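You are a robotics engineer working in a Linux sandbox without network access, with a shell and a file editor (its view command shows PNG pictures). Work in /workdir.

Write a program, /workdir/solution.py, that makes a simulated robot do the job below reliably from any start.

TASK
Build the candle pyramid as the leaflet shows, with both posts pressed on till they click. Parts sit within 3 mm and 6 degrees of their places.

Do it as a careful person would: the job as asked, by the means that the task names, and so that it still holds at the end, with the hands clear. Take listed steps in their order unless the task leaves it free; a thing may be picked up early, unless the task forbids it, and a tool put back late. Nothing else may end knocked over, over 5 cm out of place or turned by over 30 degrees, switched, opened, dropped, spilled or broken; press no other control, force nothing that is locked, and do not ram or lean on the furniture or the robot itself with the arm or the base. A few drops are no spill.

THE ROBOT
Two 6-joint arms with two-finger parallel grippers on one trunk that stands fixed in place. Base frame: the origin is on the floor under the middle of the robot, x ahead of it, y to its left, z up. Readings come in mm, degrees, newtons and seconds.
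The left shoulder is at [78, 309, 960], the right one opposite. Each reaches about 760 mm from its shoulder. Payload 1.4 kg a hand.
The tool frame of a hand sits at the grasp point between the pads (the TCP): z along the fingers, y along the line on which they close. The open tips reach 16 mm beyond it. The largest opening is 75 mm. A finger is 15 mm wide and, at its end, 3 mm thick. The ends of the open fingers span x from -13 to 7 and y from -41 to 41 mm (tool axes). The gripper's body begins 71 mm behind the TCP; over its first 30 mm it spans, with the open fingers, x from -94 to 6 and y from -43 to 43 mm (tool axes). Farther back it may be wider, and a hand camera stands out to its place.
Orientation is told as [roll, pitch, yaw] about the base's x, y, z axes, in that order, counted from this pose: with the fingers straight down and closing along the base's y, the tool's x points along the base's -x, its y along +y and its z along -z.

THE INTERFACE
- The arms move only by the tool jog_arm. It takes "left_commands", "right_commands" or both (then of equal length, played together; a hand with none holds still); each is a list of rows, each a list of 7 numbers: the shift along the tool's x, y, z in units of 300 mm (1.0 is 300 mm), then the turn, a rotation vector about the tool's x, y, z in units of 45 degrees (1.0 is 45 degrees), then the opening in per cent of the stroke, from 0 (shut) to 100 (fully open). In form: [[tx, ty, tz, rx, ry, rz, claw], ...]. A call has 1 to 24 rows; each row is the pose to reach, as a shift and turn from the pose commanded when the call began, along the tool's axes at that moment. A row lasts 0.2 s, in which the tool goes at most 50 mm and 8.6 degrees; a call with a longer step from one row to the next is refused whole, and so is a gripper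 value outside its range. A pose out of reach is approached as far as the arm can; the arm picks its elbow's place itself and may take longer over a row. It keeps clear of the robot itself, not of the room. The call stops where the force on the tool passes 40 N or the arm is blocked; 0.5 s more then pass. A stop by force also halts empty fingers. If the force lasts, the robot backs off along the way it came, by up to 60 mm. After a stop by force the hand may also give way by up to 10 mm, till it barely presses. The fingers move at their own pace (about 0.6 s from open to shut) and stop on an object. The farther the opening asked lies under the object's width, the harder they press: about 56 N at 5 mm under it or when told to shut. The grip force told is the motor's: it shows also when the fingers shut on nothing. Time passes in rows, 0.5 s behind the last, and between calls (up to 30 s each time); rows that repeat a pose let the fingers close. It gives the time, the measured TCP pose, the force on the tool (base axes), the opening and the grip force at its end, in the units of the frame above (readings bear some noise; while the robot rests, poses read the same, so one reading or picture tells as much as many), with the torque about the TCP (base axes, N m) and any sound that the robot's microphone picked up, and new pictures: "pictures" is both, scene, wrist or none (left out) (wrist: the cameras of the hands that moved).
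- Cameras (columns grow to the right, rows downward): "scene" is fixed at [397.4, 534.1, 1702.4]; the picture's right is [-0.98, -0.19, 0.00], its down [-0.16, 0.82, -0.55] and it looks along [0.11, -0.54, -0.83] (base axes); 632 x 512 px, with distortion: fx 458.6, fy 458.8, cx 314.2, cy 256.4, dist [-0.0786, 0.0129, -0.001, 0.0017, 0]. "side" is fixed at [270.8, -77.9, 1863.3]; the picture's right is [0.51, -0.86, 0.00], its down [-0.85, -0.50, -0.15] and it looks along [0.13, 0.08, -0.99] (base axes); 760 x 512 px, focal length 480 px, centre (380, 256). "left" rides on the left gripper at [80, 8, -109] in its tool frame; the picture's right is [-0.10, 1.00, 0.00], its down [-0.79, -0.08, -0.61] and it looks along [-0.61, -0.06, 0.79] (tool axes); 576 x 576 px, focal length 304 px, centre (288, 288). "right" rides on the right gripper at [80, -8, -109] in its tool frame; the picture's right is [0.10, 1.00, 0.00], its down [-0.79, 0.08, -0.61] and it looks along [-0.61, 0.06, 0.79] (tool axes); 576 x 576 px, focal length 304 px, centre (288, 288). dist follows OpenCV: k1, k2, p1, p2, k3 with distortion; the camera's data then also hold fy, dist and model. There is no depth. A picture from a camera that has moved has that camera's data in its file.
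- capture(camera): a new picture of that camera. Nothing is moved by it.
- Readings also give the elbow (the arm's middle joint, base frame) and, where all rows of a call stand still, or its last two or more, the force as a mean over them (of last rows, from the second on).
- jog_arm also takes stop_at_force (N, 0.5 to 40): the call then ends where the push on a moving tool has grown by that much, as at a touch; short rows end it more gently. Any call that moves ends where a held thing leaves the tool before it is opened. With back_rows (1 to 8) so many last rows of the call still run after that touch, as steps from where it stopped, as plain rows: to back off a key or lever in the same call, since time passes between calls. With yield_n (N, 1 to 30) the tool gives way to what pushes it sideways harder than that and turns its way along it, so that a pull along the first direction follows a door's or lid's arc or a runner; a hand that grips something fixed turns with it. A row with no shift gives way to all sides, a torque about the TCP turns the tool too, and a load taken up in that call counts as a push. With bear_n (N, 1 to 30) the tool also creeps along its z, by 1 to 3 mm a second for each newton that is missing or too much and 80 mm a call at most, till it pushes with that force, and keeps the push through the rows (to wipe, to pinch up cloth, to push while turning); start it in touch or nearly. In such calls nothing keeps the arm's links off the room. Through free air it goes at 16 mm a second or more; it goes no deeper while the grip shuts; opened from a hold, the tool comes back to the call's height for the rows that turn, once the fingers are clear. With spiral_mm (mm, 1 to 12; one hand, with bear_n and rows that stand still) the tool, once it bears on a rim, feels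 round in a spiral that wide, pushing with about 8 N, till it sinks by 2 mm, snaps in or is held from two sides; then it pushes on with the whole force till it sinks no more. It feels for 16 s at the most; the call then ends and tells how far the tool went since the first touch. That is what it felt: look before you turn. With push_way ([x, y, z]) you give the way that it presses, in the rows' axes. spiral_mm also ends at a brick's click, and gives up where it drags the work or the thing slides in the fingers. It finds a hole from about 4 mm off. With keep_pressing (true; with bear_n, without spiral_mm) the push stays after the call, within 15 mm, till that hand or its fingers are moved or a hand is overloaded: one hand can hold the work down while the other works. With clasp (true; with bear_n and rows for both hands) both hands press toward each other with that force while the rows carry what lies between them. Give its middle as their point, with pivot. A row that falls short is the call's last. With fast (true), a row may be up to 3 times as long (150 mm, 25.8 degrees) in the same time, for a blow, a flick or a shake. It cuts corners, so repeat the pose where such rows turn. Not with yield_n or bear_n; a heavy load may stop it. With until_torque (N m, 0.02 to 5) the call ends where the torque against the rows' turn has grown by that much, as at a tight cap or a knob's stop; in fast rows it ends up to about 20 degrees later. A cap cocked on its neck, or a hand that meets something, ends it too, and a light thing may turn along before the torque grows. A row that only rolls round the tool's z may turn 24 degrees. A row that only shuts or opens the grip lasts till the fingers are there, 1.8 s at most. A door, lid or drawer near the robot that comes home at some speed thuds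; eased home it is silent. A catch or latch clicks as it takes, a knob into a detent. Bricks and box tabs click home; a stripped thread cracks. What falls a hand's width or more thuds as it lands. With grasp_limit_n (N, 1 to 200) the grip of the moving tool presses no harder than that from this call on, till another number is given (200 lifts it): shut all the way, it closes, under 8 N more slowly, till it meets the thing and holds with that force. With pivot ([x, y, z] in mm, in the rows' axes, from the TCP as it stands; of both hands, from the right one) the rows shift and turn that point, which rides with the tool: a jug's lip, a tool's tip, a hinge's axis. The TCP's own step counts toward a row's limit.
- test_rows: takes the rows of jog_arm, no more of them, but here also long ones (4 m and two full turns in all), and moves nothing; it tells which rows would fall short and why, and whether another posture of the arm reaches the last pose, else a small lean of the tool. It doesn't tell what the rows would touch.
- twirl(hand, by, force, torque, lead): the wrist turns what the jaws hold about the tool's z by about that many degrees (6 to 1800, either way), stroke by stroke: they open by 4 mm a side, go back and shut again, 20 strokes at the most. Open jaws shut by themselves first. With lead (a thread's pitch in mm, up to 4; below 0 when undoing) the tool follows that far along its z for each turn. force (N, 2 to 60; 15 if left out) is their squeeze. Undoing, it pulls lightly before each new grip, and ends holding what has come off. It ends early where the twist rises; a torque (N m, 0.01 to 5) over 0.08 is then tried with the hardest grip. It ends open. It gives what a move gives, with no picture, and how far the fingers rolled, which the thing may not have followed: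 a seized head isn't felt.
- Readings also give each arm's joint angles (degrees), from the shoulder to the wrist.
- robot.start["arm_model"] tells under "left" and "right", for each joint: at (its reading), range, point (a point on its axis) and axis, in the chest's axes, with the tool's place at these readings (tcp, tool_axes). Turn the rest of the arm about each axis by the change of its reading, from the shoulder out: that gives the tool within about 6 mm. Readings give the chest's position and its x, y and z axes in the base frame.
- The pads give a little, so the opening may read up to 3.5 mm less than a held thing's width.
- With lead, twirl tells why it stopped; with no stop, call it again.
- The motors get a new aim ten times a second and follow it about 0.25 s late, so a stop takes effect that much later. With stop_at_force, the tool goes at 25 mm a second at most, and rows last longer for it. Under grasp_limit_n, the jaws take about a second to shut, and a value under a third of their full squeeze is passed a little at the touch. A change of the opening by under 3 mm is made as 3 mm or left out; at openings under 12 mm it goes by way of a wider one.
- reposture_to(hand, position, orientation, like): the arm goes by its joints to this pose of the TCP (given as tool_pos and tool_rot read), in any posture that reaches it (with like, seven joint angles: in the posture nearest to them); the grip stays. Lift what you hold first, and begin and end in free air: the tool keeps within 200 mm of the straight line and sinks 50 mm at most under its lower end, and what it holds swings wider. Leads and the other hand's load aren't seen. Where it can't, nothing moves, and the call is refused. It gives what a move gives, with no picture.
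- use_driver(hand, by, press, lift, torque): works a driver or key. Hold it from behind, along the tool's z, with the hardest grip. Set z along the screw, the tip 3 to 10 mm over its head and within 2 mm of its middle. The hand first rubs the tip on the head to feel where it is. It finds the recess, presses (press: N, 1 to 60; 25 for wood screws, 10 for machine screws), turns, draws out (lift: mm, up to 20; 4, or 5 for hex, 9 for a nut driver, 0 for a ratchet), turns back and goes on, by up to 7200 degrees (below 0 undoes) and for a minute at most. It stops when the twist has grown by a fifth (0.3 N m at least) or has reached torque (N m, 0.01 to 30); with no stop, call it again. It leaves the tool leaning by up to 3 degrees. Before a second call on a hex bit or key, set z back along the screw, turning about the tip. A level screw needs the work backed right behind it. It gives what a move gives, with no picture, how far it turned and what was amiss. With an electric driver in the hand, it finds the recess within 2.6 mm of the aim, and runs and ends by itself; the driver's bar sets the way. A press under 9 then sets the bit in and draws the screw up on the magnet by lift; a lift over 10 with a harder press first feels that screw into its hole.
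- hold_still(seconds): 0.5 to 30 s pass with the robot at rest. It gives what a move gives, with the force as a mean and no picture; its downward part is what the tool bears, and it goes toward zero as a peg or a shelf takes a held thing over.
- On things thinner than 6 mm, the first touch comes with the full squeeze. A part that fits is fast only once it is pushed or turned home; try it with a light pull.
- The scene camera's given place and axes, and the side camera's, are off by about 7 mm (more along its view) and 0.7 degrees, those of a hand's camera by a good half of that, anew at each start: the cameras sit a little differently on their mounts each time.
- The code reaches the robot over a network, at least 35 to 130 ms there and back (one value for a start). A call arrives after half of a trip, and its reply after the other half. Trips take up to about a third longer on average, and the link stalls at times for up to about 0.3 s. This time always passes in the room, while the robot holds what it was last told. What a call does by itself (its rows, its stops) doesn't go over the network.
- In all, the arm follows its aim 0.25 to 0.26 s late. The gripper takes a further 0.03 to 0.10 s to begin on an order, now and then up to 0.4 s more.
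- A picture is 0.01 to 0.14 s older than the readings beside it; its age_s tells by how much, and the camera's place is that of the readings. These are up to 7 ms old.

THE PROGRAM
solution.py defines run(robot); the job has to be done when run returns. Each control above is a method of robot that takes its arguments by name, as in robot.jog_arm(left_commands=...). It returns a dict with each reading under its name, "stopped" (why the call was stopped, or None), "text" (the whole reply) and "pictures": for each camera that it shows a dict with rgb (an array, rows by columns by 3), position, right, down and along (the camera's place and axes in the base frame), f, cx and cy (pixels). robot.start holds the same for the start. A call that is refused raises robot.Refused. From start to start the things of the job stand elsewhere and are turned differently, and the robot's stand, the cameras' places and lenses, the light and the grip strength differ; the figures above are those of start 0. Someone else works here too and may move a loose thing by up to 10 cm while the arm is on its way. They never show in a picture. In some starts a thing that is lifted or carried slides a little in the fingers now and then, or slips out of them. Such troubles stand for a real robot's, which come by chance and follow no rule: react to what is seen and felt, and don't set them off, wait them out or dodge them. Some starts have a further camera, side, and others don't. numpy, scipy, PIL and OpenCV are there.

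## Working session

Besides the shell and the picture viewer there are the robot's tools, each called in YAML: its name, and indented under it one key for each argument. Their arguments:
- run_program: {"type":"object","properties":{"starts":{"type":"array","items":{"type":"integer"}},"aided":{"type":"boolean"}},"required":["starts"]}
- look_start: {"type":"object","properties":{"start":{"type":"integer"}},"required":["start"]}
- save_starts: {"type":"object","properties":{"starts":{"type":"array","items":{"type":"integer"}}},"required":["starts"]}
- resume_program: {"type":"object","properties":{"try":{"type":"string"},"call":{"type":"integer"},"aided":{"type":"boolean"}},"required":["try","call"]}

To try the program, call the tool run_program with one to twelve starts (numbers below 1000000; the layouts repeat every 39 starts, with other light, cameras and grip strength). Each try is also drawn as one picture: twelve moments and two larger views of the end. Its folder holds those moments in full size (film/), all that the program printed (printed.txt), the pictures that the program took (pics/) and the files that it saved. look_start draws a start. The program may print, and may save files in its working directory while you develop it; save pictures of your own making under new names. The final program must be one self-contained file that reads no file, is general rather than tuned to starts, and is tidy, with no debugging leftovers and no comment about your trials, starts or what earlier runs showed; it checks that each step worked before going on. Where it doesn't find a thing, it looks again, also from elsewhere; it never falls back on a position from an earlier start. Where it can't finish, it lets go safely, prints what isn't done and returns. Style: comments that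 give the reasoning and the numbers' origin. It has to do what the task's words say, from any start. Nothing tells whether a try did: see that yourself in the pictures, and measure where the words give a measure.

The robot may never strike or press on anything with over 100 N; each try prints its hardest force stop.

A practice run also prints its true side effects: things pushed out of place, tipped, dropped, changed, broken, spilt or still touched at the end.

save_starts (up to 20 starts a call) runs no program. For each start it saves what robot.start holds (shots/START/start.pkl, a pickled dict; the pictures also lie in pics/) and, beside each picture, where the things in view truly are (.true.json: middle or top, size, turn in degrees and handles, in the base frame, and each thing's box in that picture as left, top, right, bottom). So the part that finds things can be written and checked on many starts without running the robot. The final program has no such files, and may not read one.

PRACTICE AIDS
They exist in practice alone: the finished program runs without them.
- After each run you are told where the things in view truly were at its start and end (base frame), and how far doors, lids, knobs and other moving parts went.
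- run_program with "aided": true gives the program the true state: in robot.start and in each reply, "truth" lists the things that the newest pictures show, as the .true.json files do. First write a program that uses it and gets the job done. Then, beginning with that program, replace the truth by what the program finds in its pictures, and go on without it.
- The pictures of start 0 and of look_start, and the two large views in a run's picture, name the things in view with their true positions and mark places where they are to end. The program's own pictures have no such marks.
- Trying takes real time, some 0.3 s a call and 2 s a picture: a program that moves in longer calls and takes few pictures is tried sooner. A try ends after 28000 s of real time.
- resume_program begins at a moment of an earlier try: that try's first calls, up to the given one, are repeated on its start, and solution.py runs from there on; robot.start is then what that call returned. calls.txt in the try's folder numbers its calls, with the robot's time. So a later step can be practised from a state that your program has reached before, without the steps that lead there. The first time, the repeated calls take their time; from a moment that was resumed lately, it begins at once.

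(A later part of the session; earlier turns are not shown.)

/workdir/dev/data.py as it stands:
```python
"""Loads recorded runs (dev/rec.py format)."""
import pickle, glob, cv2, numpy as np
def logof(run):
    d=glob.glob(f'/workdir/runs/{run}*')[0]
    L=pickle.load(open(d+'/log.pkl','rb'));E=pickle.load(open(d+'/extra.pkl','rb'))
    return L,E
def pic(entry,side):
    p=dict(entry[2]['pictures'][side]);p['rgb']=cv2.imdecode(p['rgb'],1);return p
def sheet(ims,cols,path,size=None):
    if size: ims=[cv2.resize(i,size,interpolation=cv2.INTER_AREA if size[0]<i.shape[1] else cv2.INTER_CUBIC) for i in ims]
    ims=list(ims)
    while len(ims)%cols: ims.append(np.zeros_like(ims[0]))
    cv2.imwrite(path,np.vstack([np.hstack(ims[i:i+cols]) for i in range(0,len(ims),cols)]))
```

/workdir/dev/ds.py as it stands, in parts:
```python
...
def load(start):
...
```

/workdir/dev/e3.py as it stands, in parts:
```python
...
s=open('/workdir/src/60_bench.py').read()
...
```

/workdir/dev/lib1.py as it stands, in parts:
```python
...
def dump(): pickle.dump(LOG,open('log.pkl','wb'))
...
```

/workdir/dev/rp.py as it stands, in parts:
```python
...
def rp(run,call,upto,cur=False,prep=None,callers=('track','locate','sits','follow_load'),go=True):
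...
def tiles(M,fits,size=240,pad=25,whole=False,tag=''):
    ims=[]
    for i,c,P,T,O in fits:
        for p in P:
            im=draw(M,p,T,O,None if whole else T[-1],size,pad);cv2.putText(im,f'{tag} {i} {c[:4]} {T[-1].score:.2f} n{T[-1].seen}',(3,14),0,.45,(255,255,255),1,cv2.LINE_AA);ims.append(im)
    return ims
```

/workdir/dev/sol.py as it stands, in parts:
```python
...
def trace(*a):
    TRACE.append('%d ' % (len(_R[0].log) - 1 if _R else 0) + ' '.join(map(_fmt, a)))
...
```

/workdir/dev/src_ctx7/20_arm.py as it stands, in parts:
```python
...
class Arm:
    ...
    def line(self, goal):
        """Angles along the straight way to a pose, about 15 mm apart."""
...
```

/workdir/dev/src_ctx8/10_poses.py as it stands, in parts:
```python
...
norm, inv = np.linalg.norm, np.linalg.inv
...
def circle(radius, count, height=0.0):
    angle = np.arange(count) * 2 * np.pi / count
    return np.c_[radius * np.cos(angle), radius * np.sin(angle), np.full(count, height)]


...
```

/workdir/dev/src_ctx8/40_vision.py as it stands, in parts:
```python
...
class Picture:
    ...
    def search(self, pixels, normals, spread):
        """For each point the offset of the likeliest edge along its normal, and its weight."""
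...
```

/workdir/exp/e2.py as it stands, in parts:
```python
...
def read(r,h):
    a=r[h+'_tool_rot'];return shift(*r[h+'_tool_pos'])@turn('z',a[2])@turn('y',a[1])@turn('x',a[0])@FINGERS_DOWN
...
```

View /workdir/v/x.png

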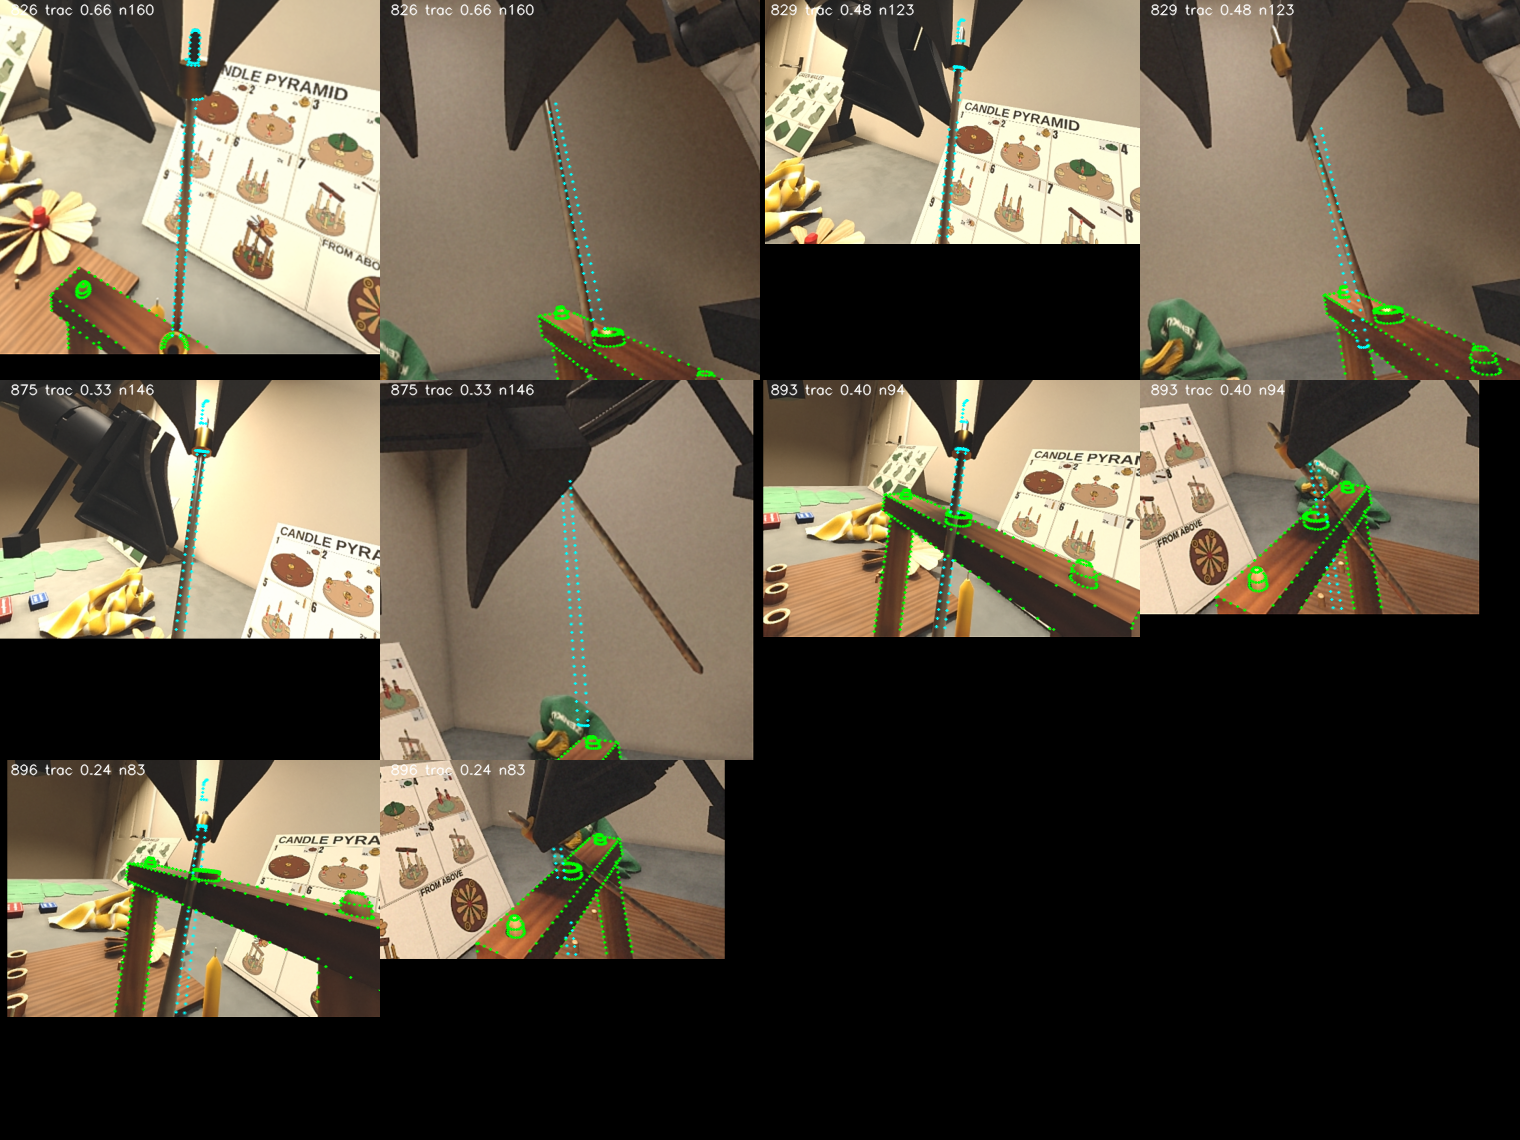

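```bash
cd /workdir/dev; awk '$1>=470 && $1<=700' ../runs/036_start238/trace.txt | grep -v " stock \| sits " | awk '/== candle/{n++} n>=2' | cut -c1-100 | grep -v "again\| load " | head -100; cat /tmp/q1a.txt /tmp/q1b.txt | wc -l
```

```text
531 == candle call 531
531 plan candle [400.9 196.9 788.8] 0.47 0.40
531   left tilt 24.00 
535   locate [2.0 -0.5 -0.5] 0.69 788.26
538   locate [0.3 0.3 0.2] 0.55 788.49
539   at [-0.1 1.1 0.0 0.0 -0.3 0.1]
540   width 13.00 14
547   track 0.65 0.69 [0.1 -0.2 -0.1 0.0 0.0 -0.0]
547   look [-2.0 -3.0 57.3 -3.2 -0.7 -0.6]
551   track 0.65 0.65 [0.1 -0.1 -0.1 0.1 0.0 0.0]
551   look [-2.5 -4.5 37.7 -1.8 -0.0 -0.5]
554   track 0.66 0.69 [0.0 -0.1 -0.0 0.0 0.0 -0.0]
554   look [-0.8 -3.4 29.2 -1.3 -0.3 -0.3]
555   mouth [0.2 -0.2 2.9 -0.2 -0.3 0.1]
556   sunk [-0.7 -0.3 -3.1 0.1 -0.1 -0.0]
561   relaxed [0.3 -0.6 -12.8 0.4 0.1 -0.0]
566   track 0.65
566 == candle call 566
566 plan candle [400.7 257.0 789.0] 0.53 0.01
566   left tilt 8.00 
572   locate [2.2 0.6 -0.8] 0.63 788.21
575   locate [-1.1 -0.5 0.0] 0.54 788.25
576   at [-0.7 0.0 0.4 -0.0 0.0 -0.4]
577   width 13.00 14
583   track 0.69 0.64 [0.1 -0.2 -0.4 0.1 0.2 -0.0]
583   look [-10.3 -0.3 54.9 -2.8 0.8 -0.2]
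587   track 0.68 0.61 [0.1 -0.1 -0.3 0.1 0.1 0.0]
587   look [0.9 -7.7 36.8 -3.0 -1.0 -0.2]
590   track 0.66 0.60 [0.1 -0.1 -0.3 0.1 0.1 0.0]
590   look [2.0 -5.1 24.2 -1.4 -0.5 -0.0]
591   mouth [-0.6 0.1 2.7 -0.0 0.1 0.1]
592   sunk [-3.1 2.9 0.8 0.7 0.7 0.0]
597   relaxed [3.8 -2.3 1.8 0.3 0.2 0.2]
599   track 0.66 0.71 [-0.0 0.0 -0.3 0.3 0.2 0.0]
599   look [-0.3 1.8 17.6 6.1 5.6 0.2]
602   track 0.69 0.64 [0.1 -0.1 0.1 -0.1 -0.1 -0.0]
602   look [1.0 0.4 37.4 5.1 4.7 0.2]
606   track 0.66 0.62 [0.1 -0.1 -0.3 0.2 0.2 0.0]
606   look [-2.1 -2.9 33.0 -1.3 0.0 -0.2]
609   track 0.66 0.66 [0.0 -0.0 -0.1 0.0 0.0 0.0]
609   look [-1.7 -2.1 23.5 -0.5 0.4 -0.0]
610   mouth [3.0 -1.7 2.9 -0.1 -0.4 0.3]
611   sunk [2.9 -2.2 1.2 -0.1 -0.3 0.1]
613   relaxed [5.7 -7.1 1.2 -0.7 -1.0 0.0]
615   track 0.54 0.63 [-0.0 0.0 0.0 -0.1 -0.0 0.0]
615   look [6.3 -4.5 15.8 -1.0 -1.3 0.2]
618   track 0.55 0.59 [0.1 -0.1 -0.2 0.1 0.1 0.0]
618   look [5.5 -4.2 26.2 -0.5 -0.7 0.2]
622   track 0.58 0.65 [0.1 -0.1 -0.1 0.0 0.1 -0.0]
622   look [-0.6 -4.0 36.2 -1.8 -0.5 -0.1]
625   track 0.57 0.61 [0.1 -0.1 -0.1 0.1 0.1 0.0]
625   look [0.5 -3.4 26.7 -1.2 -0.3 0.0]
626   mouth [3.0 -1.8 2.0 -0.3 -0.5 0.4]
627   sunk [3.5 -2.6 0.4 -0.5 -0.5 0.2]
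629   relaxed [4.6 -4.5 -2.4 -0.7 -0.3 0.3]
631   track 0.56 0.59 [0.0 -0.0 -0.3 0.3 0.3 0.0]
631   look [4.6 -4.0 11.3 0.6 0.5 0.2]
634   track 0.59 0.55 [0.1 -0.1 -0.2 0.1 0.1 0.0]
634   look [4.7 -3.9 22.1 0.5 0.5 0.2]
638   track 0.60 0.61 [0.0 -0.0 -0.1 0.1 0.1 -0.0]
638   look [-2.0 -3.5 36.2 -1.6 -0.0 -0.2]
641   track 0.59 0.59 [0.0 -0.0 -0.0 -0.0 -0.0 0.0]
641   look [-1.9 0.2 21.6 -0.5 0.2 0.1]
642   mouth [1.6 -1.4 3.1 -0.7 -0.1 0.2]
643   sunk [1.3 -1.7 -0.5 -0.7 0.0 0.2]
645   relaxed [5.2 -6.9 -0.2 -1.4 -0.6 0.1]
647   track 0.58 0.61 [0.0 -0.1 -0.4 0.4 0.5 0.0]
647   look [4.9 -5.6 13.2 0.1 0.6 0.1]
650   track 0.58 0.62 [0.1 -0.1 -0.1 -0.3 -0.1 -0.0]
650   look [8.6 -9.1 27.6 -1.6 -0.5 0.1]
654   track 0.66 0.73 [-0.1 0.2 0.0 0.3 0.0 0.0]
654   look [-3.2 -1.1 33.2 -0.4 0.5 -0.0]
657   track 0.66 0.65 [0.0 -0.0 0.1 -0.1 -0.1 -0.0]
657   look [0.2 -1.1 26.2 -0.7 -0.4 0.1]
658   mouth [-1.7 1.0 -0.5 0.2 0.4 0.1]
659   sunk [-2.5 -0.2 -3.8 0.3 0.4 -0.1]
664   relaxed [0.3 -0.6 -12.8 0.6 0.3 0.1]
669   track 0.67
669 == post call 669
669 plan post [546.2 -351.9 833.6] 0.26 0.26
669   right tilt 24.00 
676   locate [-0.9 -0.0 0.3] 0.67 833.96
679   locate [0.7 0.9 -1.1] 0.63 832.90
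680   at [-2.2 0.5 -4.0 -0.2 0.9 -0.2]
681   at [-0.2 1.7 -3.1 -0.2 0.4 0.0]
682   at [1.0 0.0 0.4 -0.7 -0.1 -0.3]
683   width 18.70 19.80
691   track 0.62 0.59 [-0.0 -0.0 -0.0 -0.0 0.0 0.0]
691   look [-5.3 11.2 44.1 2.4 -0.1 1.2]
695   track 0.59 0.60 [-0.2 -0.1 0.1 0.1 -0.1 -0.0]
695   look [-8.0 1.4 26.8 0.9 0.5 0.4]
698   track 0.62 0.60 [0.1 0.1 0.0 -0.0 0.0 -0.0]
698   look [0.1 3.2 23.6 0.9 -0.6 0.1]
699   mouth [3.6 1.4 4.2 0.4 -0.8 -0.2]
700   mouth [-2.0 0.2 -2.6 -0.1 0.3 -0.0]
13
```

```bash
cd /workdir/dev; cat > k2.py <<'E'
"""entry tries: miss at the mouth (radial, tangential, z) against outcome"""
import sys,glob,re,pickle,numpy as np,cv2
rows=[]
V=lambda l:np.array(re.search(r'\[(.*?)\]',l).group(1).split(),float)
for d in [d for a in ('034','035','036') for d in sorted(glob.glob('/workdir/runs/'+a+'*'))]:
    L=pickle.load(open(d+'/log.pkl','rb'));T=open(d+'/trace.txt').read().split('\n');cur=None
    for l in T:
        w=l.split()
        if len(w)<2: continue
        if w[1]=='==': kind=w[2]
        elif w[1] in('left','right'): side=w[1]
        elif w[1]=='mouth': m=V(l);p=np.array(L[int(w[0])][2][side+'_tool_pos'])
        elif w[1]=='sunk': s=V(l)
        elif w[1]=='relaxed':
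            r=V(l);u=p[:2]-(60,300 if side=='left' else -300);R=np.linalg.norm(u);u/=R;t=np.array([-u[1],u[0]])*(1 if side=='left' else -1)
            rows.append((kind,m[:2]@u,m[:2]@t,m[2],s[:2]@u,s[:2]@t,s[2],r[2],R,d[-12:],int(w[0])))
pickle.dump(rows,open('/tmp/k2.pkl','wb'))
np.set_printoptions(precision=1,suppress=True,linewidth=200)
im=np.full((600,1600,3),255,np.uint8)
for n,k in enumerate(('cup','turntable','singer','candle','post','bar','spindle','fan')):
    A=np.array([r[1:9] for r in rows if r[0]==k]);ok=A[:,6]<-4.5
    print(k,len(A),'fail',(~ok).sum(),'mean ok',A[ok].mean(0),'sd',A[ok].std(0)[:3],'relaxed z',np.sort(A[ok,6])[[0,-3,-2,-1]])
    if (~ok).any(): print('   fail mean',A[~ok].mean(0))
    c=np.array([200+400*(n%4),150+300*(n//4)]);cv2.line(im,tuple(c-(150,0)),tuple(c+(150,0)),(0,0,0));cv2.line(im,tuple(c-(0,140)),tuple(c+(0,140)),(0,0,0));cv2.circle(im,tuple(c),70,(0,0,0));cv2.putText(im,k,tuple(c-(190,120)),0,.6,(0,0,0))
    for a,o in zip(A,ok): cv2.circle(im,tuple((c+35*a[:2]).astype(int)),3,(0,160,0) if o else (0,0,255),-1)
cv2.imwrite('/workdir/v/x.png',im)
E
python k2.py
```

```text
cup 129 fail 25 mean ok [  0.5  -0.1   1.5  -0.7  -0.3  -2.4  -8.4 491.3] sd [1.4 0.8 1.4] relaxed z [-9.7 -7.7 -7.6 -7.5]
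   fail mean [  1.1  -0.1   3.8   0.2  -0.6   1.8   1.7 486.6]
turntable 24 fail 0 mean ok [ -0.1  -0.1   1.4  -1.   -0.4  -2.9 -13.8 487. ] sd [1.3 0.6 1. ] relaxed z [-14.6 -13.  -12.9 -12.8]
singer 71 fail 0 mean ok [  0.5   0.1   1.4  -0.6  -0.1  -2.9  -9.1 506.6] sd [1.3 0.8 1.4] relaxed z [-10.7  -8.2  -8.2  -7.2]
candle 105 fail 13 mean ok [  0.2   0.    1.3  -1.2  -0.1  -3.9 -13.9 497.7] sd [1.6 0.7 1.5] relaxed z [-16.4 -12.3 -12.3 -12.2]
   fail mean [  2.2   0.2   2.6   1.6   0.1   0.8   0.4 464.9]
post 69 fail 11 mean ok [ -2.8  -0.6  -1.   -4.6  -1.1  -3.9 -12.3 515.5] sd [6.1 1.7 4.6] relaxed z [-15.7  -4.8  -4.7  -4.6]
   fail mean [-10.   -4.8  -1.4 -12.6  -5.3  -0.8  -1.4 526.2]
bar 22 fail 0 mean ok [  0.1   0.1   1.    0.1  -0.2  -4.3 -19.6 492.9] sd [1.1 1.1 1.5] relaxed z [-20.6 -19.1 -19.  -18.9]
spindle 35 fail 8 mean ok [ -0.5  -0.1  -1.1  -0.4  -0.2  -5.8 -16.4 496.3] sd [1.9 1.  2. ] relaxed z [-28.7  -9.8  -8.7  -5.3]
   fail mean [ -4.4  -1.4  -0.7  -2.4  -2.   -2.3  -3.4 433.7]
fan 23 fail 2 mean ok [ -0.6  -0.1   0.1  -0.3   0.   -5.3 -14.5 496.4] sd [1.3 0.6 1.7] relaxed z [-16.4 -13.8 -13.5 -10.7]
   fail mean [  0.6  -0.4   1.2   1.8  -1.2   0.4   1.6 468.4]
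```

View /workdir/v/x.png

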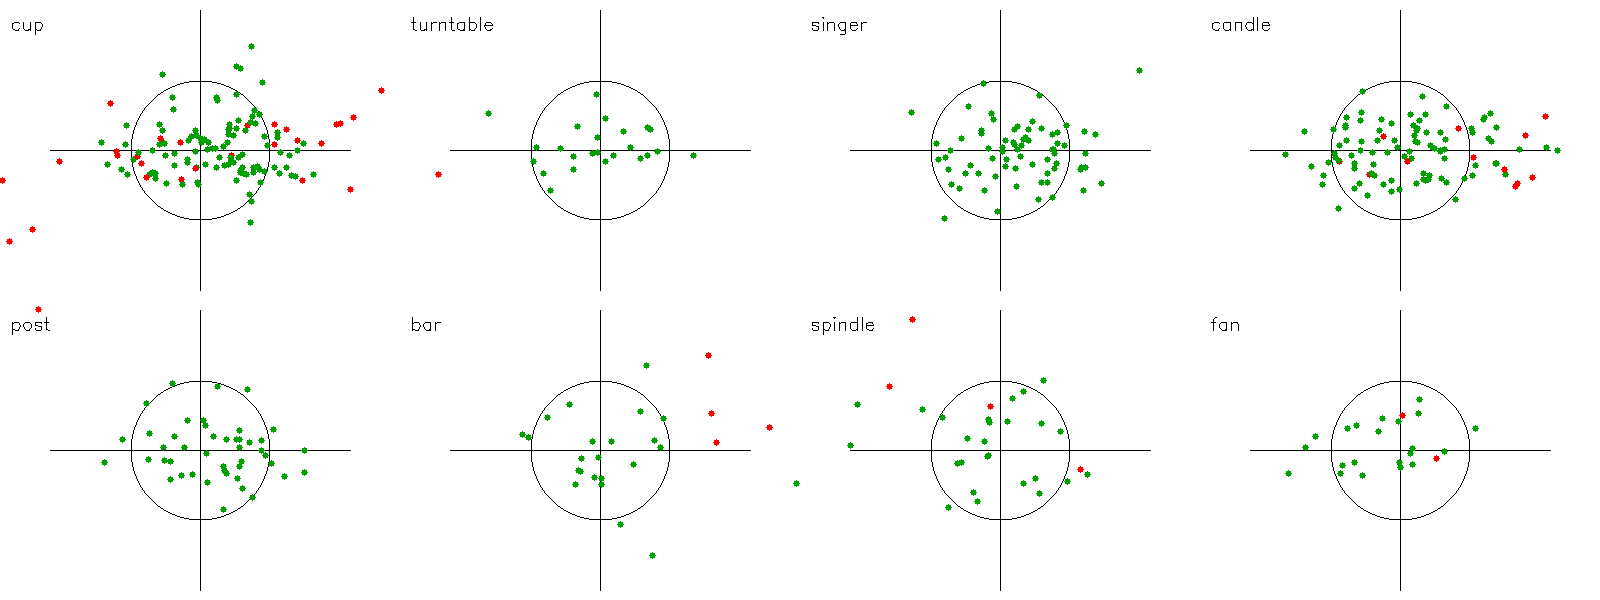

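```bash
sleep 120; cd /workdir/dev; cat /tmp/q1a.txt /tmp/q1b.txt | wc -l; cat > q2.py <<'E'
import pickle,glob,numpy as np
np.set_printoptions(precision=2,suppress=True,linewidth=200)
A={}
for f in sorted(glob.glob('/tmp/q1_*.pkl')):
    rows,truth=pickle.load(open(f,'rb'))
    for i,k,m,lean,score,seen,col,bare,own,n,npic,dist in rows:
        ts=[(np.linalg.norm(m-c),abs(lean-t)) for kk,c,t in truth if kk==k]
        d,dl=min(ts) if ts else (99,99)
        cls='true' if d<6 and dl<15 else 'near' if d<35 else 'false'
        A.setdefault((k,cls),[]).append((score*min(seen/150,1)*min(col/.2,1),(2*bare/2*1+2)/(n+2),(own)/(n+2),col,lean,dist,f[-7:-4],i,m.round()))
for k in ('turntable','fan','post','spindle','candle','bar','singer','cup'):
    T=A.get((k,'true'),[]);F=A.get((k,'false'),[]);print('##',k,len(T),len(F))
    for r in sorted(T,key=lambda r:r[1])[:4]: print('  true ',np.array(r[:6]),*r[6:])
    for r in sorted(F,key=lambda r:-r[0])[:7]:
        if r[0]>.25: print('  false',np.array(r[:6]),*r[6:])
E
python q2.py
```

```text
17
## turntable 55 9
  true  [  0.78   0.75   0.     0.98  10.43 321.47] 244 69 [ 334. -318.  769.]
  true  [  0.78   0.75   0.     0.98  10.43 321.46] 244 69 [ 334. -318.  769.]
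  true  [  0.78   0.75   0.     0.98  10.43 321.46] 244 75 [ 334. -318.  769.]
  true  [  0.78   0.76   0.     0.98  10.43 321.48] 244 75 [ 334. -318.  769.]
  false [  0.29   0.48   0.47   0.98   9.32 434.44] 244 69 [ 639. -508.  777.]
  false [  0.29   0.47   0.44   0.98  29.76 430.98] 244 69 [ 638. -505.  780.]
  false [  0.26   0.41   0.51   0.98  10.54 438.97] 244 69 [ 645. -505.  774.]
  false [  0.26   0.53   0.43   0.76   1.74 435.84] 244 69 [ 618. -518.  758.]
  false [  0.25   0.44   0.49   0.98  29.25 432.63] 244 69 [ 640. -507.  780.]
  false [  0.25   0.64   0.34   0.96  16.86 422.24] 244 69 [ 612. -507.  767.]
## fan 16 36
  true  [  0.75   0.9    0.     0.67   0.35 404.07] 213 73 [620. 326. 770.]
  true  [  0.72   0.93   0.     0.63   0.25 364.18] 244 75 [568. 226. 770.]
  true  [  0.74   0.93   0.     0.71   0.2  365.99] 178 69 [568. 226. 770.]
  true  [  0.76   0.93   0.     0.76   0.22 338.77] 249 71 [516. 326. 771.]
  false [  0.42   0.81   0.     0.27   8.87 372.1 ] 169 69 [277. 575. 773.]
  false [  0.41   0.85   0.     0.3    9.27 372.46] 169 69 [278. 576. 773.]
  false [  0.4    0.79   0.     0.26   9.94 372.12] 169 69 [277. 575. 773.]
  false [  0.38   0.66   0.     0.34   1.1  391.05] 169 69 [282. 589. 760.]
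  false [  0.36   0.81   0.     0.25  14.02 400.94] 237 70 [326. 625. 773.]
  false [  0.36   0.83   0.     0.28  12.45 402.51] 237 70 [326. 627. 773.]
  false [  0.35   0.88   0.     0.32   2.11 316.93] 237 70 [ 446. -348.  760.]
## post 34 965
  true  [  0.66   0.82   0.56   0.54   0.17 288.65] 213 73 [ 650. -200.  834.]
  true  [  0.78   0.85   0.56   0.58   0.15 242.48] 266 70 [ 549. -300.  835.]
  true  [  0.73   0.86   0.53   0.76   0.09 278.91] 261 70 [ 449. -251.  834.]
  true  [  0.67   0.88   0.49   0.8    0.25 258.08] 259 70 [ 446. -147.  834.]
  false [  0.4    0.98   0.18   0.99  92.66 423.35] 253 70 [691. 188. 750.]
  false [  0.38   0.97   0.16   0.99  89.78 348.42] 213 73 [694. 291. 749.]
  false [  0.37   1.     0.33   0.98  89.11 373.68] 197 71 [548. 315. 749.]
  false [  0.37   1.     0.16   0.99  89.25 432.63] 178 69 [641. 193. 750.]
  false [  0.37   0.92   0.04   0.25  13.49 392.15] 197 71 [656. -17. 833.]
  false [  0.36   0.97   0.16   0.99  93.09 435.06] 178 69 [643. 264. 749.]
  false [  0.36   0.93   0.04   0.24   0.4  383.38] 197 71 [641. -11. 835.]
## spindle 16 0
  true  [  0.77   0.7    0.03   0.84   1.15 261.86] 251 70 [ 498. -235.  839.]
  true  [  0.69   0.72   0.02   0.71   0.75 380.21] 213 73 [ 651. -287.  838.]
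  true  [  0.73   0.72   0.     0.8    1.06 243.55] 259 70 [ 447. -234.  838.]
  true  [  0.72   0.74   0.01   0.9    1.15 345.6 ] 180 70 [ 601. -338.  838.]
## candle 67 100
  true  [  0.57   0.81   0.2    0.95   0.82 311.22] 232 71 [495. 365. 787.]
  true  [  0.56   0.82   0.12   0.88   0.21 313.96] 169 69 [301. 251. 790.]
  true  [  0.67   0.82   0.16   0.97   0.38 304.83] 253 70 [493. 316. 789.]
  true  [  0.64   0.85   0.08   0.88   0.37 304.72] 249 71 [395. 235. 789.]
  false [  0.46   0.71   0.18   0.64  88.55 401.73] 237 70 [429. 522. 746.]
  false [  0.44   0.66   0.21   0.33  95.5  351.6 ] 237 70 [486. 467. 746.]
  false [  0.41   0.72   0.11   0.34  91.69 394.65] 237 70 [419. 528. 753.]
  false [  0.4    0.31   0.47   0.47  83.96 427.33] 237 70 [614. 487. 747.]
  false [  0.4    0.77   0.13   0.66  92.42 391.21] 237 70 [424. 518. 755.]
  false [  0.39   0.6    0.12   0.28  98.31 382.68] 237 70 [562. 435. 747.]
  false [  0.39   0.11   0.73   0.82  95.82 463.5 ] 237 70 [617. 579. 747.]
## bar 51 126
  true  [  0.8    0.9    0.     0.41   0.96 347.66] 172 72 [ 384. -272.  759.]
  true  [  0.8    0.9    0.     0.41   0.97 347.67] 172 72 [ 384. -272.  759.]
  true  [  0.41   0.91   0.     0.41   0.21 348.14] 172 72 [ 384. -272.  758.]
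  true  [  0.79   0.93   0.     0.45   1.06 341.89] 261 70 [ 384. -233.  758.]
  false [  0.39   0.67   0.18   0.59   1.22 488.87] 251 70 [641. 594. 749.]
  false [  0.38   0.67   0.2    0.51   1.5  489.6 ] 251 70 [642. 593. 748.]
  false [  0.35   0.95   0.     0.63   0.65 347.09] 238 71 [332. 196. 749.]
  false [  0.35   0.98   0.     0.49   1.19 330.12] 238 71 [477. 200. 761.]
  false [  0.35   0.93   0.     0.43   0.68 330.46] 238 71 [478. 203. 761.]
  false [  0.35   0.6    0.24   0.35   1.68 492.41] 251 70 [632. 614. 750.]
  false [  0.34   0.98   0.     0.41   0.77 330.66] 238 71 [478. 200. 760.]
## singer 130 267
  true  [  0.36   0.43   0.04   0.54  59.5  182.07] 237 82 [ 537. -409.  759.]
  true  [  0.44   0.45   0.01   0.65  60.76 190.01] 237 77 [ 538. -408.  758.]
  true  [  0.54   0.49   0.01   0.64  66.03 182.24] 237 82 [ 536. -408.  760.]
  true  [  0.62   0.5    0.     0.72  65.95 189.75] 237 77 [ 536. -407.  759.]
  false [  0.54   0.72   0.02   0.2   53.64 421.9 ] 261 70 [277. 647. 763.]
  false [  0.54   0.46   0.07   0.36  97.74 455.32] 178 69 [426. 641. 752.]
  false [  0.54   0.46   0.08   0.35  97.98 455.36] 178 69 [426. 641. 752.]
  false [  0.54   0.46   0.08   0.36  97.72 455.34] 178 69 [426. 641. 752.]
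  false [  0.52   0.54   0.05   0.39  93.6  425.11] 178 69 [424. 599. 760.]
  false [  0.5    0.78   0.08   0.4  102.82 434.47] 178 69 [439. 586. 748.]
  false [  0.5    0.57   0.09   0.41  89.36 426.27] 238 71 [395. 588. 751.]
## cup 161 911
  true  [  0.69   0.83   0.     0.9  116.84 364.39] 249 84 [508. 478. 754.]
  true  [  0.69   0.83   0.     0.9  118.28 364.37] 249 84 [508. 478. 754.]
  true  [  0.38   0.83   0.12   0.86  55.45 368.44] 213 84 [540. 454. 756.]
  true  [  0.68   0.85   0.     0.92 116.14 364.09] 249 84 [508. 478. 754.]
  false [  0.56   0.83   0.06   0.46   0.67 995.81] 261 84 [219. 610. 752.]
  false [  0.49   0.47   0.35   0.5   27.49 489.61] 251 70 [639. 612. 760.]
  false [  0.45   0.91   0.03   0.2   54.67 447.06] 213 84 [755. -18. 766.]
  false [  0.44   0.93   0.04   0.27 112.76 449.45] 213 84 [758. -19. 764.]
  false [  0.44   0.96   0.04   0.2  103.04 453.47] 213 84 [758.  -9. 764.]
  false [  0.44   0.63   0.25   0.35 109.88 493.31] 251 70 [647. 600. 753.]
  false [  0.43   0.79   0.11   0.37 128.23 466.51] 180 97 [685. 432. 755.]
```

```bash
cd /workdir/dev; cat > q3.py <<'E'
exec(open('q2.py').read().split("for k in ('turntable'")[0])
for k in ('turntable','fan','post','spindle','candle','bar','singer','cup'):
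    T=A.get((k,'true'),[]);F=A.get((k,'false'),[]);print('##',k)
    for r in sorted([r for r in F if r[5]<280],key=lambda r:-r[0])[:3]: print('  false close',np.array(r[:6]),*r[6:])
    best={}
    for r in T:
        key=(r[6],tuple((r[8]//40)))
        if r[0]>best.get(key,(0,))[0]: best[key]=r
    for r in sorted(best.values(),key=lambda r:r[0])[:4]: print('  weakest true',np.array(r[:6]),*r[6:])
    print('  colour share of true',np.percentile([r[3] for r in T],(0,5,50)),'dist',np.percentile([r[5] for r in T],(50,95,100)))
rows,truth=pickle.load(open('/tmp/q1_036_start253.pkl','rb'));print([t for t in truth if t[0]=='singer'])
for r in rows:
    if r[1]=='singer' and r[4]>.3: print(r[0],r[2].round(),np.array(r[3:]))
E
python q3.py
```

```text
## turntable
  weakest true [  0.7    0.94   0.     0.95   0.31 335.55] 213 73 [ 397. -164.  770.]
  weakest true [  0.72   0.87   0.     0.94   0.55 348.22] 178 69 [ 402. -245.  770.]
  weakest true [  0.73   0.89   0.03   0.94   0.16 308.43] 253 70 [ 450. -247.  770.]
  weakest true [  0.73   0.88   0.01   0.92   0.06 322.44] 197 71 [ 303. -149.  770.]
  colour share of true [0.81 0.86 0.95] dist [327.28 351.69 357.21]
## fan
  weakest true [  0.62   1.     0.     0.85   0.37 312.06] 237 70 [468. 276. 770.]
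  weakest true [  0.66   1.     0.     0.79   0.19 348.68] 169 69 [426. 232. 771.]
  weakest true [  0.72   0.98   0.     0.72   1.78 343.68] 266 70 [521. 209. 772.]
  weakest true [  0.72   0.93   0.     0.63   0.25 364.18] 244 75 [568. 226. 770.]
  colour share of true [0.63 0.65 0.71] dist [357.12 393.08 404.07]
## post
  false close [  0.31   0.92   0.85   0.83  12.81 269.5 ] 197 71 [336. 340. 825.]
  false close [  0.3    0.94   0.45   0.43  12.28 255.41] 197 71 [335. 224. 825.]
  false close [  0.3    0.87   0.4    0.41  12.58 254.66] 197 71 [334. 223. 826.]
  weakest true [  0.65   0.93   0.6    0.8    0.41 279.28] 197 71 [ 501. -201.  833.]
  weakest true [  0.65   0.96   0.32   0.63   0.13 297.97] 213 73 [ 651. -120.  834.]
  weakest true [  0.65   0.93   0.34   0.84   0.12 241.54] 178 69 [ 601. -218.  833.]
  weakest true [  0.66   0.82   0.56   0.54   0.17 288.65] 213 73 [ 650. -200.  834.]
  colour share of true [0.43 0.48 0.74] dist [260.27 358.81 388.21]
## spindle
  weakest true [  0.63   0.79   0.     0.82   0.87 386.74] 253 70 [ 648. -386.  838.]
  weakest true [  0.63   0.82   0.     0.84   0.95 350.23] 178 69 [ 600. -385.  838.]
  weakest true [  0.69   0.72   0.02   0.71   0.75 380.21] 213 73 [ 651. -287.  838.]
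  weakest true [  0.7    0.76   0.04   0.9    0.85 340.71] 223 70 [ 600. -287.  839.]
  colour share of true [0.71 0.71 0.86] dist [304.42 389.05 395.98]
## candle
  weakest true [  0.52   0.96   0.01   0.92   0.46 307.78] 237 70 [345. 307. 790.]
  weakest true [  0.55   0.93   0.04   0.92   0.42 300.28] 237 70 [344. 247. 789.]
  weakest true [  0.55   0.98   0.06   0.86   0.81 283.91] 244 75 [444. 196. 789.]
  weakest true [  0.55   0.93   0.03   0.92   0.28 320.16] 169 69 [297. 311. 788.]
  colour share of true [0.78 0.84 0.94] dist [305.57 329.05 336.49]
## bar
  weakest true [  0.7    0.98   0.     0.92   1.5  352.18] 178 69 [ 504. -304.  758.]
  weakest true [  0.71   0.94   0.     0.93   2.15 364.33] 213 73 [ 557. -206.  758.]
  weakest true [  0.72   0.93   0.     0.53   1.4  354.17] 237 70 [ 402. -256.  758.]
  weakest true [  0.73   1.     0.     0.65   0.57 315.5 ] 249 71 [ 435. -203.  758.]
  colour share of true [0.39 0.4  0.73] dist [343.57 388.48 404.22]
## singer
  false close [  0.38   0.46   0.22   0.52  89.48 191.76] 253 84 [480. 607. 758.]
  false close [  0.35   0.78   0.08   0.54  96.91 208.19] 253 84 [488. 590. 750.]
  false close [  0.34   0.53   0.19   0.47  59.67 184.19] 253 84 [470. 598. 770.]
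  weakest true [  0.55   1.     0.     0.82  88.4  383.32] 253 70 [ 409. -466.  746.]
  weakest true [  0.56   0.98   0.     0.74  90.15 191.89] 213 84 [ 575. -364.  748.]
  weakest true [  0.58   0.99   0.     0.77  90.02 335.1 ] 180 70 [ 461. -408.  749.]
  weakest true [  0.62   0.5    0.     0.72  65.95 189.75] 237 77 [ 536. -407.  759.]
  colour share of true [0.09 0.21 0.69] dist [327.61 387.67 392.81]
## cup
  false close [  0.37   0.5    0.26   0.69  26.59 269.81] 253 97 [682. 530. 762.]
  false close [  0.35   0.49   0.26   0.78  25.38 266.84] 253 97 [678. 528. 760.]
  false close [  0.29   0.37   0.38   0.76  32.66 276.59] 237 93 [500. 478. 757.]
  weakest true [  0.46   0.98   0.     0.39  14.5  347.14] 237 93 [266. 411. 753.]
  weakest true [  0.49   0.96   0.     0.31  53.3  339.5 ] 237 93 [223. 331. 755.]
  weakest true [  0.52   0.94   0.01   0.82   1.05 299.77] 237 93 [254. 162. 763.]
  weakest true [  0.53   1.     0.     0.67   1.6  365.4 ] 169 69 [212.  51. 754.]
  colour share of true [0.16 0.24 0.69] dist [339.26 376.21 393.16]
[('singer', array([ 418.46, -339.77,  775.  ]), 0), ('singer', array([ 408.19, -465.75,  749.  ]), 90), ('singer', array([ 539.69, -235.03,  775.  ]), 0)]
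70 [ 539. -235.  776.] [  0.54   0.75 700.     0.57  72.     0.    75.     4.   346.3 ]
70 [ 409. -466.  746.] [ 88.4    0.55 666.     0.82  93.     0.    93.     4.   383.32]
70 [ 406. -465.  747.] [ 90.92   0.39 669.     0.8   93.     0.    94.     4.   382.08]
70 [ 408. -464.  748.] [ 96.52   0.35 664.     0.73  92.     0.    95.     4.   381.57]
70 [ 419. -340.  774.] [  0.32   0.74 592.     0.37  79.     0.    80.     4.   352.95]
70 [475. 601. 758.] [ 97.03   0.5  569.     0.49  34.     8.    77.     4.   394.12]
70 [488. 590. 747.] [101.28   0.46 652.     0.53  66.     6.    87.     4.   400.5 ]
70 [488. 588. 749.] [101.08   0.39 624.     0.59  65.     5.    88.     4.   398.02]
70 [495. 588. 761.] [ 48.61   0.41 670.     0.43  55.     4.    77.     4.   391.93]
70 [495. 586. 761.] [ 52.6    0.37 640.     0.34  55.     5.    78.     4.   390.94]
70 [495. 592. 761.] [ 49.39   0.45 684.     0.35  56.     5.    78.     4.   394.3 ]
70 [492. 557. 749.] [101.64   0.32 602.     0.08  67.    11.    88.     4.   382.87]
70 [473. 552. 761.] [ 57.24   0.4  655.     0.03  67.     7.    80.     4.   364.31]
70 [473. 547. 772.] [ 60.8    0.32 692.     0.08  67.     2.    77.     4.   353.28]
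70 [ 407. -464.  748.] [ 87.39   0.44 629.     0.78  86.     0.    87.     4.   380.55]
70 [ 408. -442.  748.] [ 90.58   0.34 543.     0.73  78.     0.    80.     4.   376.97]
70 [ 407. -462.  748.] [102.65   0.32 640.     0.67  83.     0.    86.     4.   380.24]
70 [ 402. -462.  759.] [ 66.96   0.3  672.     0.77  83.     0.    86.     4.   368.22]
70 [481. 577. 766.] [  1.08   0.31 697.     0.59  59.     9.    77.     4.   376.81]
70 [481. 609. 749.] [ 96.62   0.5  574.     0.52  36.    12.    84.     4.   407.21]
70 [487. 587. 750.] [104.89   0.46 637.     0.51  65.     4.    87.     4.   395.91]
70 [476. 582. 757.] [ 81.82   0.38 699.     0.54  56.     7.    78.     4.   383.93]
70 [495. 586. 761.] [ 50.37   0.39 671.     0.4   53.     5.    76.     4.   391.16]
70 [496. 585. 762.] [ 52.43   0.37 639.     0.3   54.     7.    78.     4.   390.1 ]
70 [495. 592. 761.] [ 48.97   0.45 683.     0.41  56.     6.    78.     4.   394.39]
78 [ 408. -466.  747.] [ 89.48   0.5  668.     0.73  94.     2.    96.     4.   190.32]
78 [ 408. -466.  748.] [ 89.49   0.49 668.     0.73  94.     0.    94.     4.   189.88]
78 [ 409. -443.  749.] [ 92.03   0.3  637.     0.68  94.     0.    96.     4.   194.48]
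84 [489. 590. 746.] [102.64   0.33 638.     0.45  64.     9.    87.     4.   211.43]
84 [480. 607. 758.] [ 89.48   0.38 581.     0.52  34.    17.    77.     4.   191.76]
84 [480. 584. 758.] [ 85.68   0.32 681.     0.44  56.    11.    78.     4.   195.78]
84 [488. 590. 750.] [ 96.91   0.35 654.     0.54  67.     7.    87.     4.   208.19]
84 [470. 598. 770.] [ 59.67   0.34 552.     0.47  38.    14.    73.     4.   184.19]
90 [487. 587. 751.] [104.74   0.3  642.     0.67  71.    12.    96.     4.   206.16]
90 [478. 603. 759.] [ 92.56   0.32 679.     0.47  55.    19.    87.     4.   187.38]
97 [ 408. -466.  748.] [ 90.16   0.44 686.     0.69  92.     1.    93.     4.   190.2 ]
97 [ 408. -466.  748.] [ 90.19   0.44 686.     0.7   92.     1.    93.     4.   190.06]
```

```bash
cd /workdir/dev; cat > r18.py <<'E'
from rp import *
from data import sheet
M=rp('036_start253',0,79,callers=('refine',))
F=[f for f in M.FITS if f[3][-1].kind.name=='singer' and f[0]==78];f=max(F,key=lambda f:f[3][-1].score)
ims=tiles(M,[f],380,15)
sheet(ims,4,'/workdir/v/x.png')
E
python r18.py
```

```text
(no output)
```

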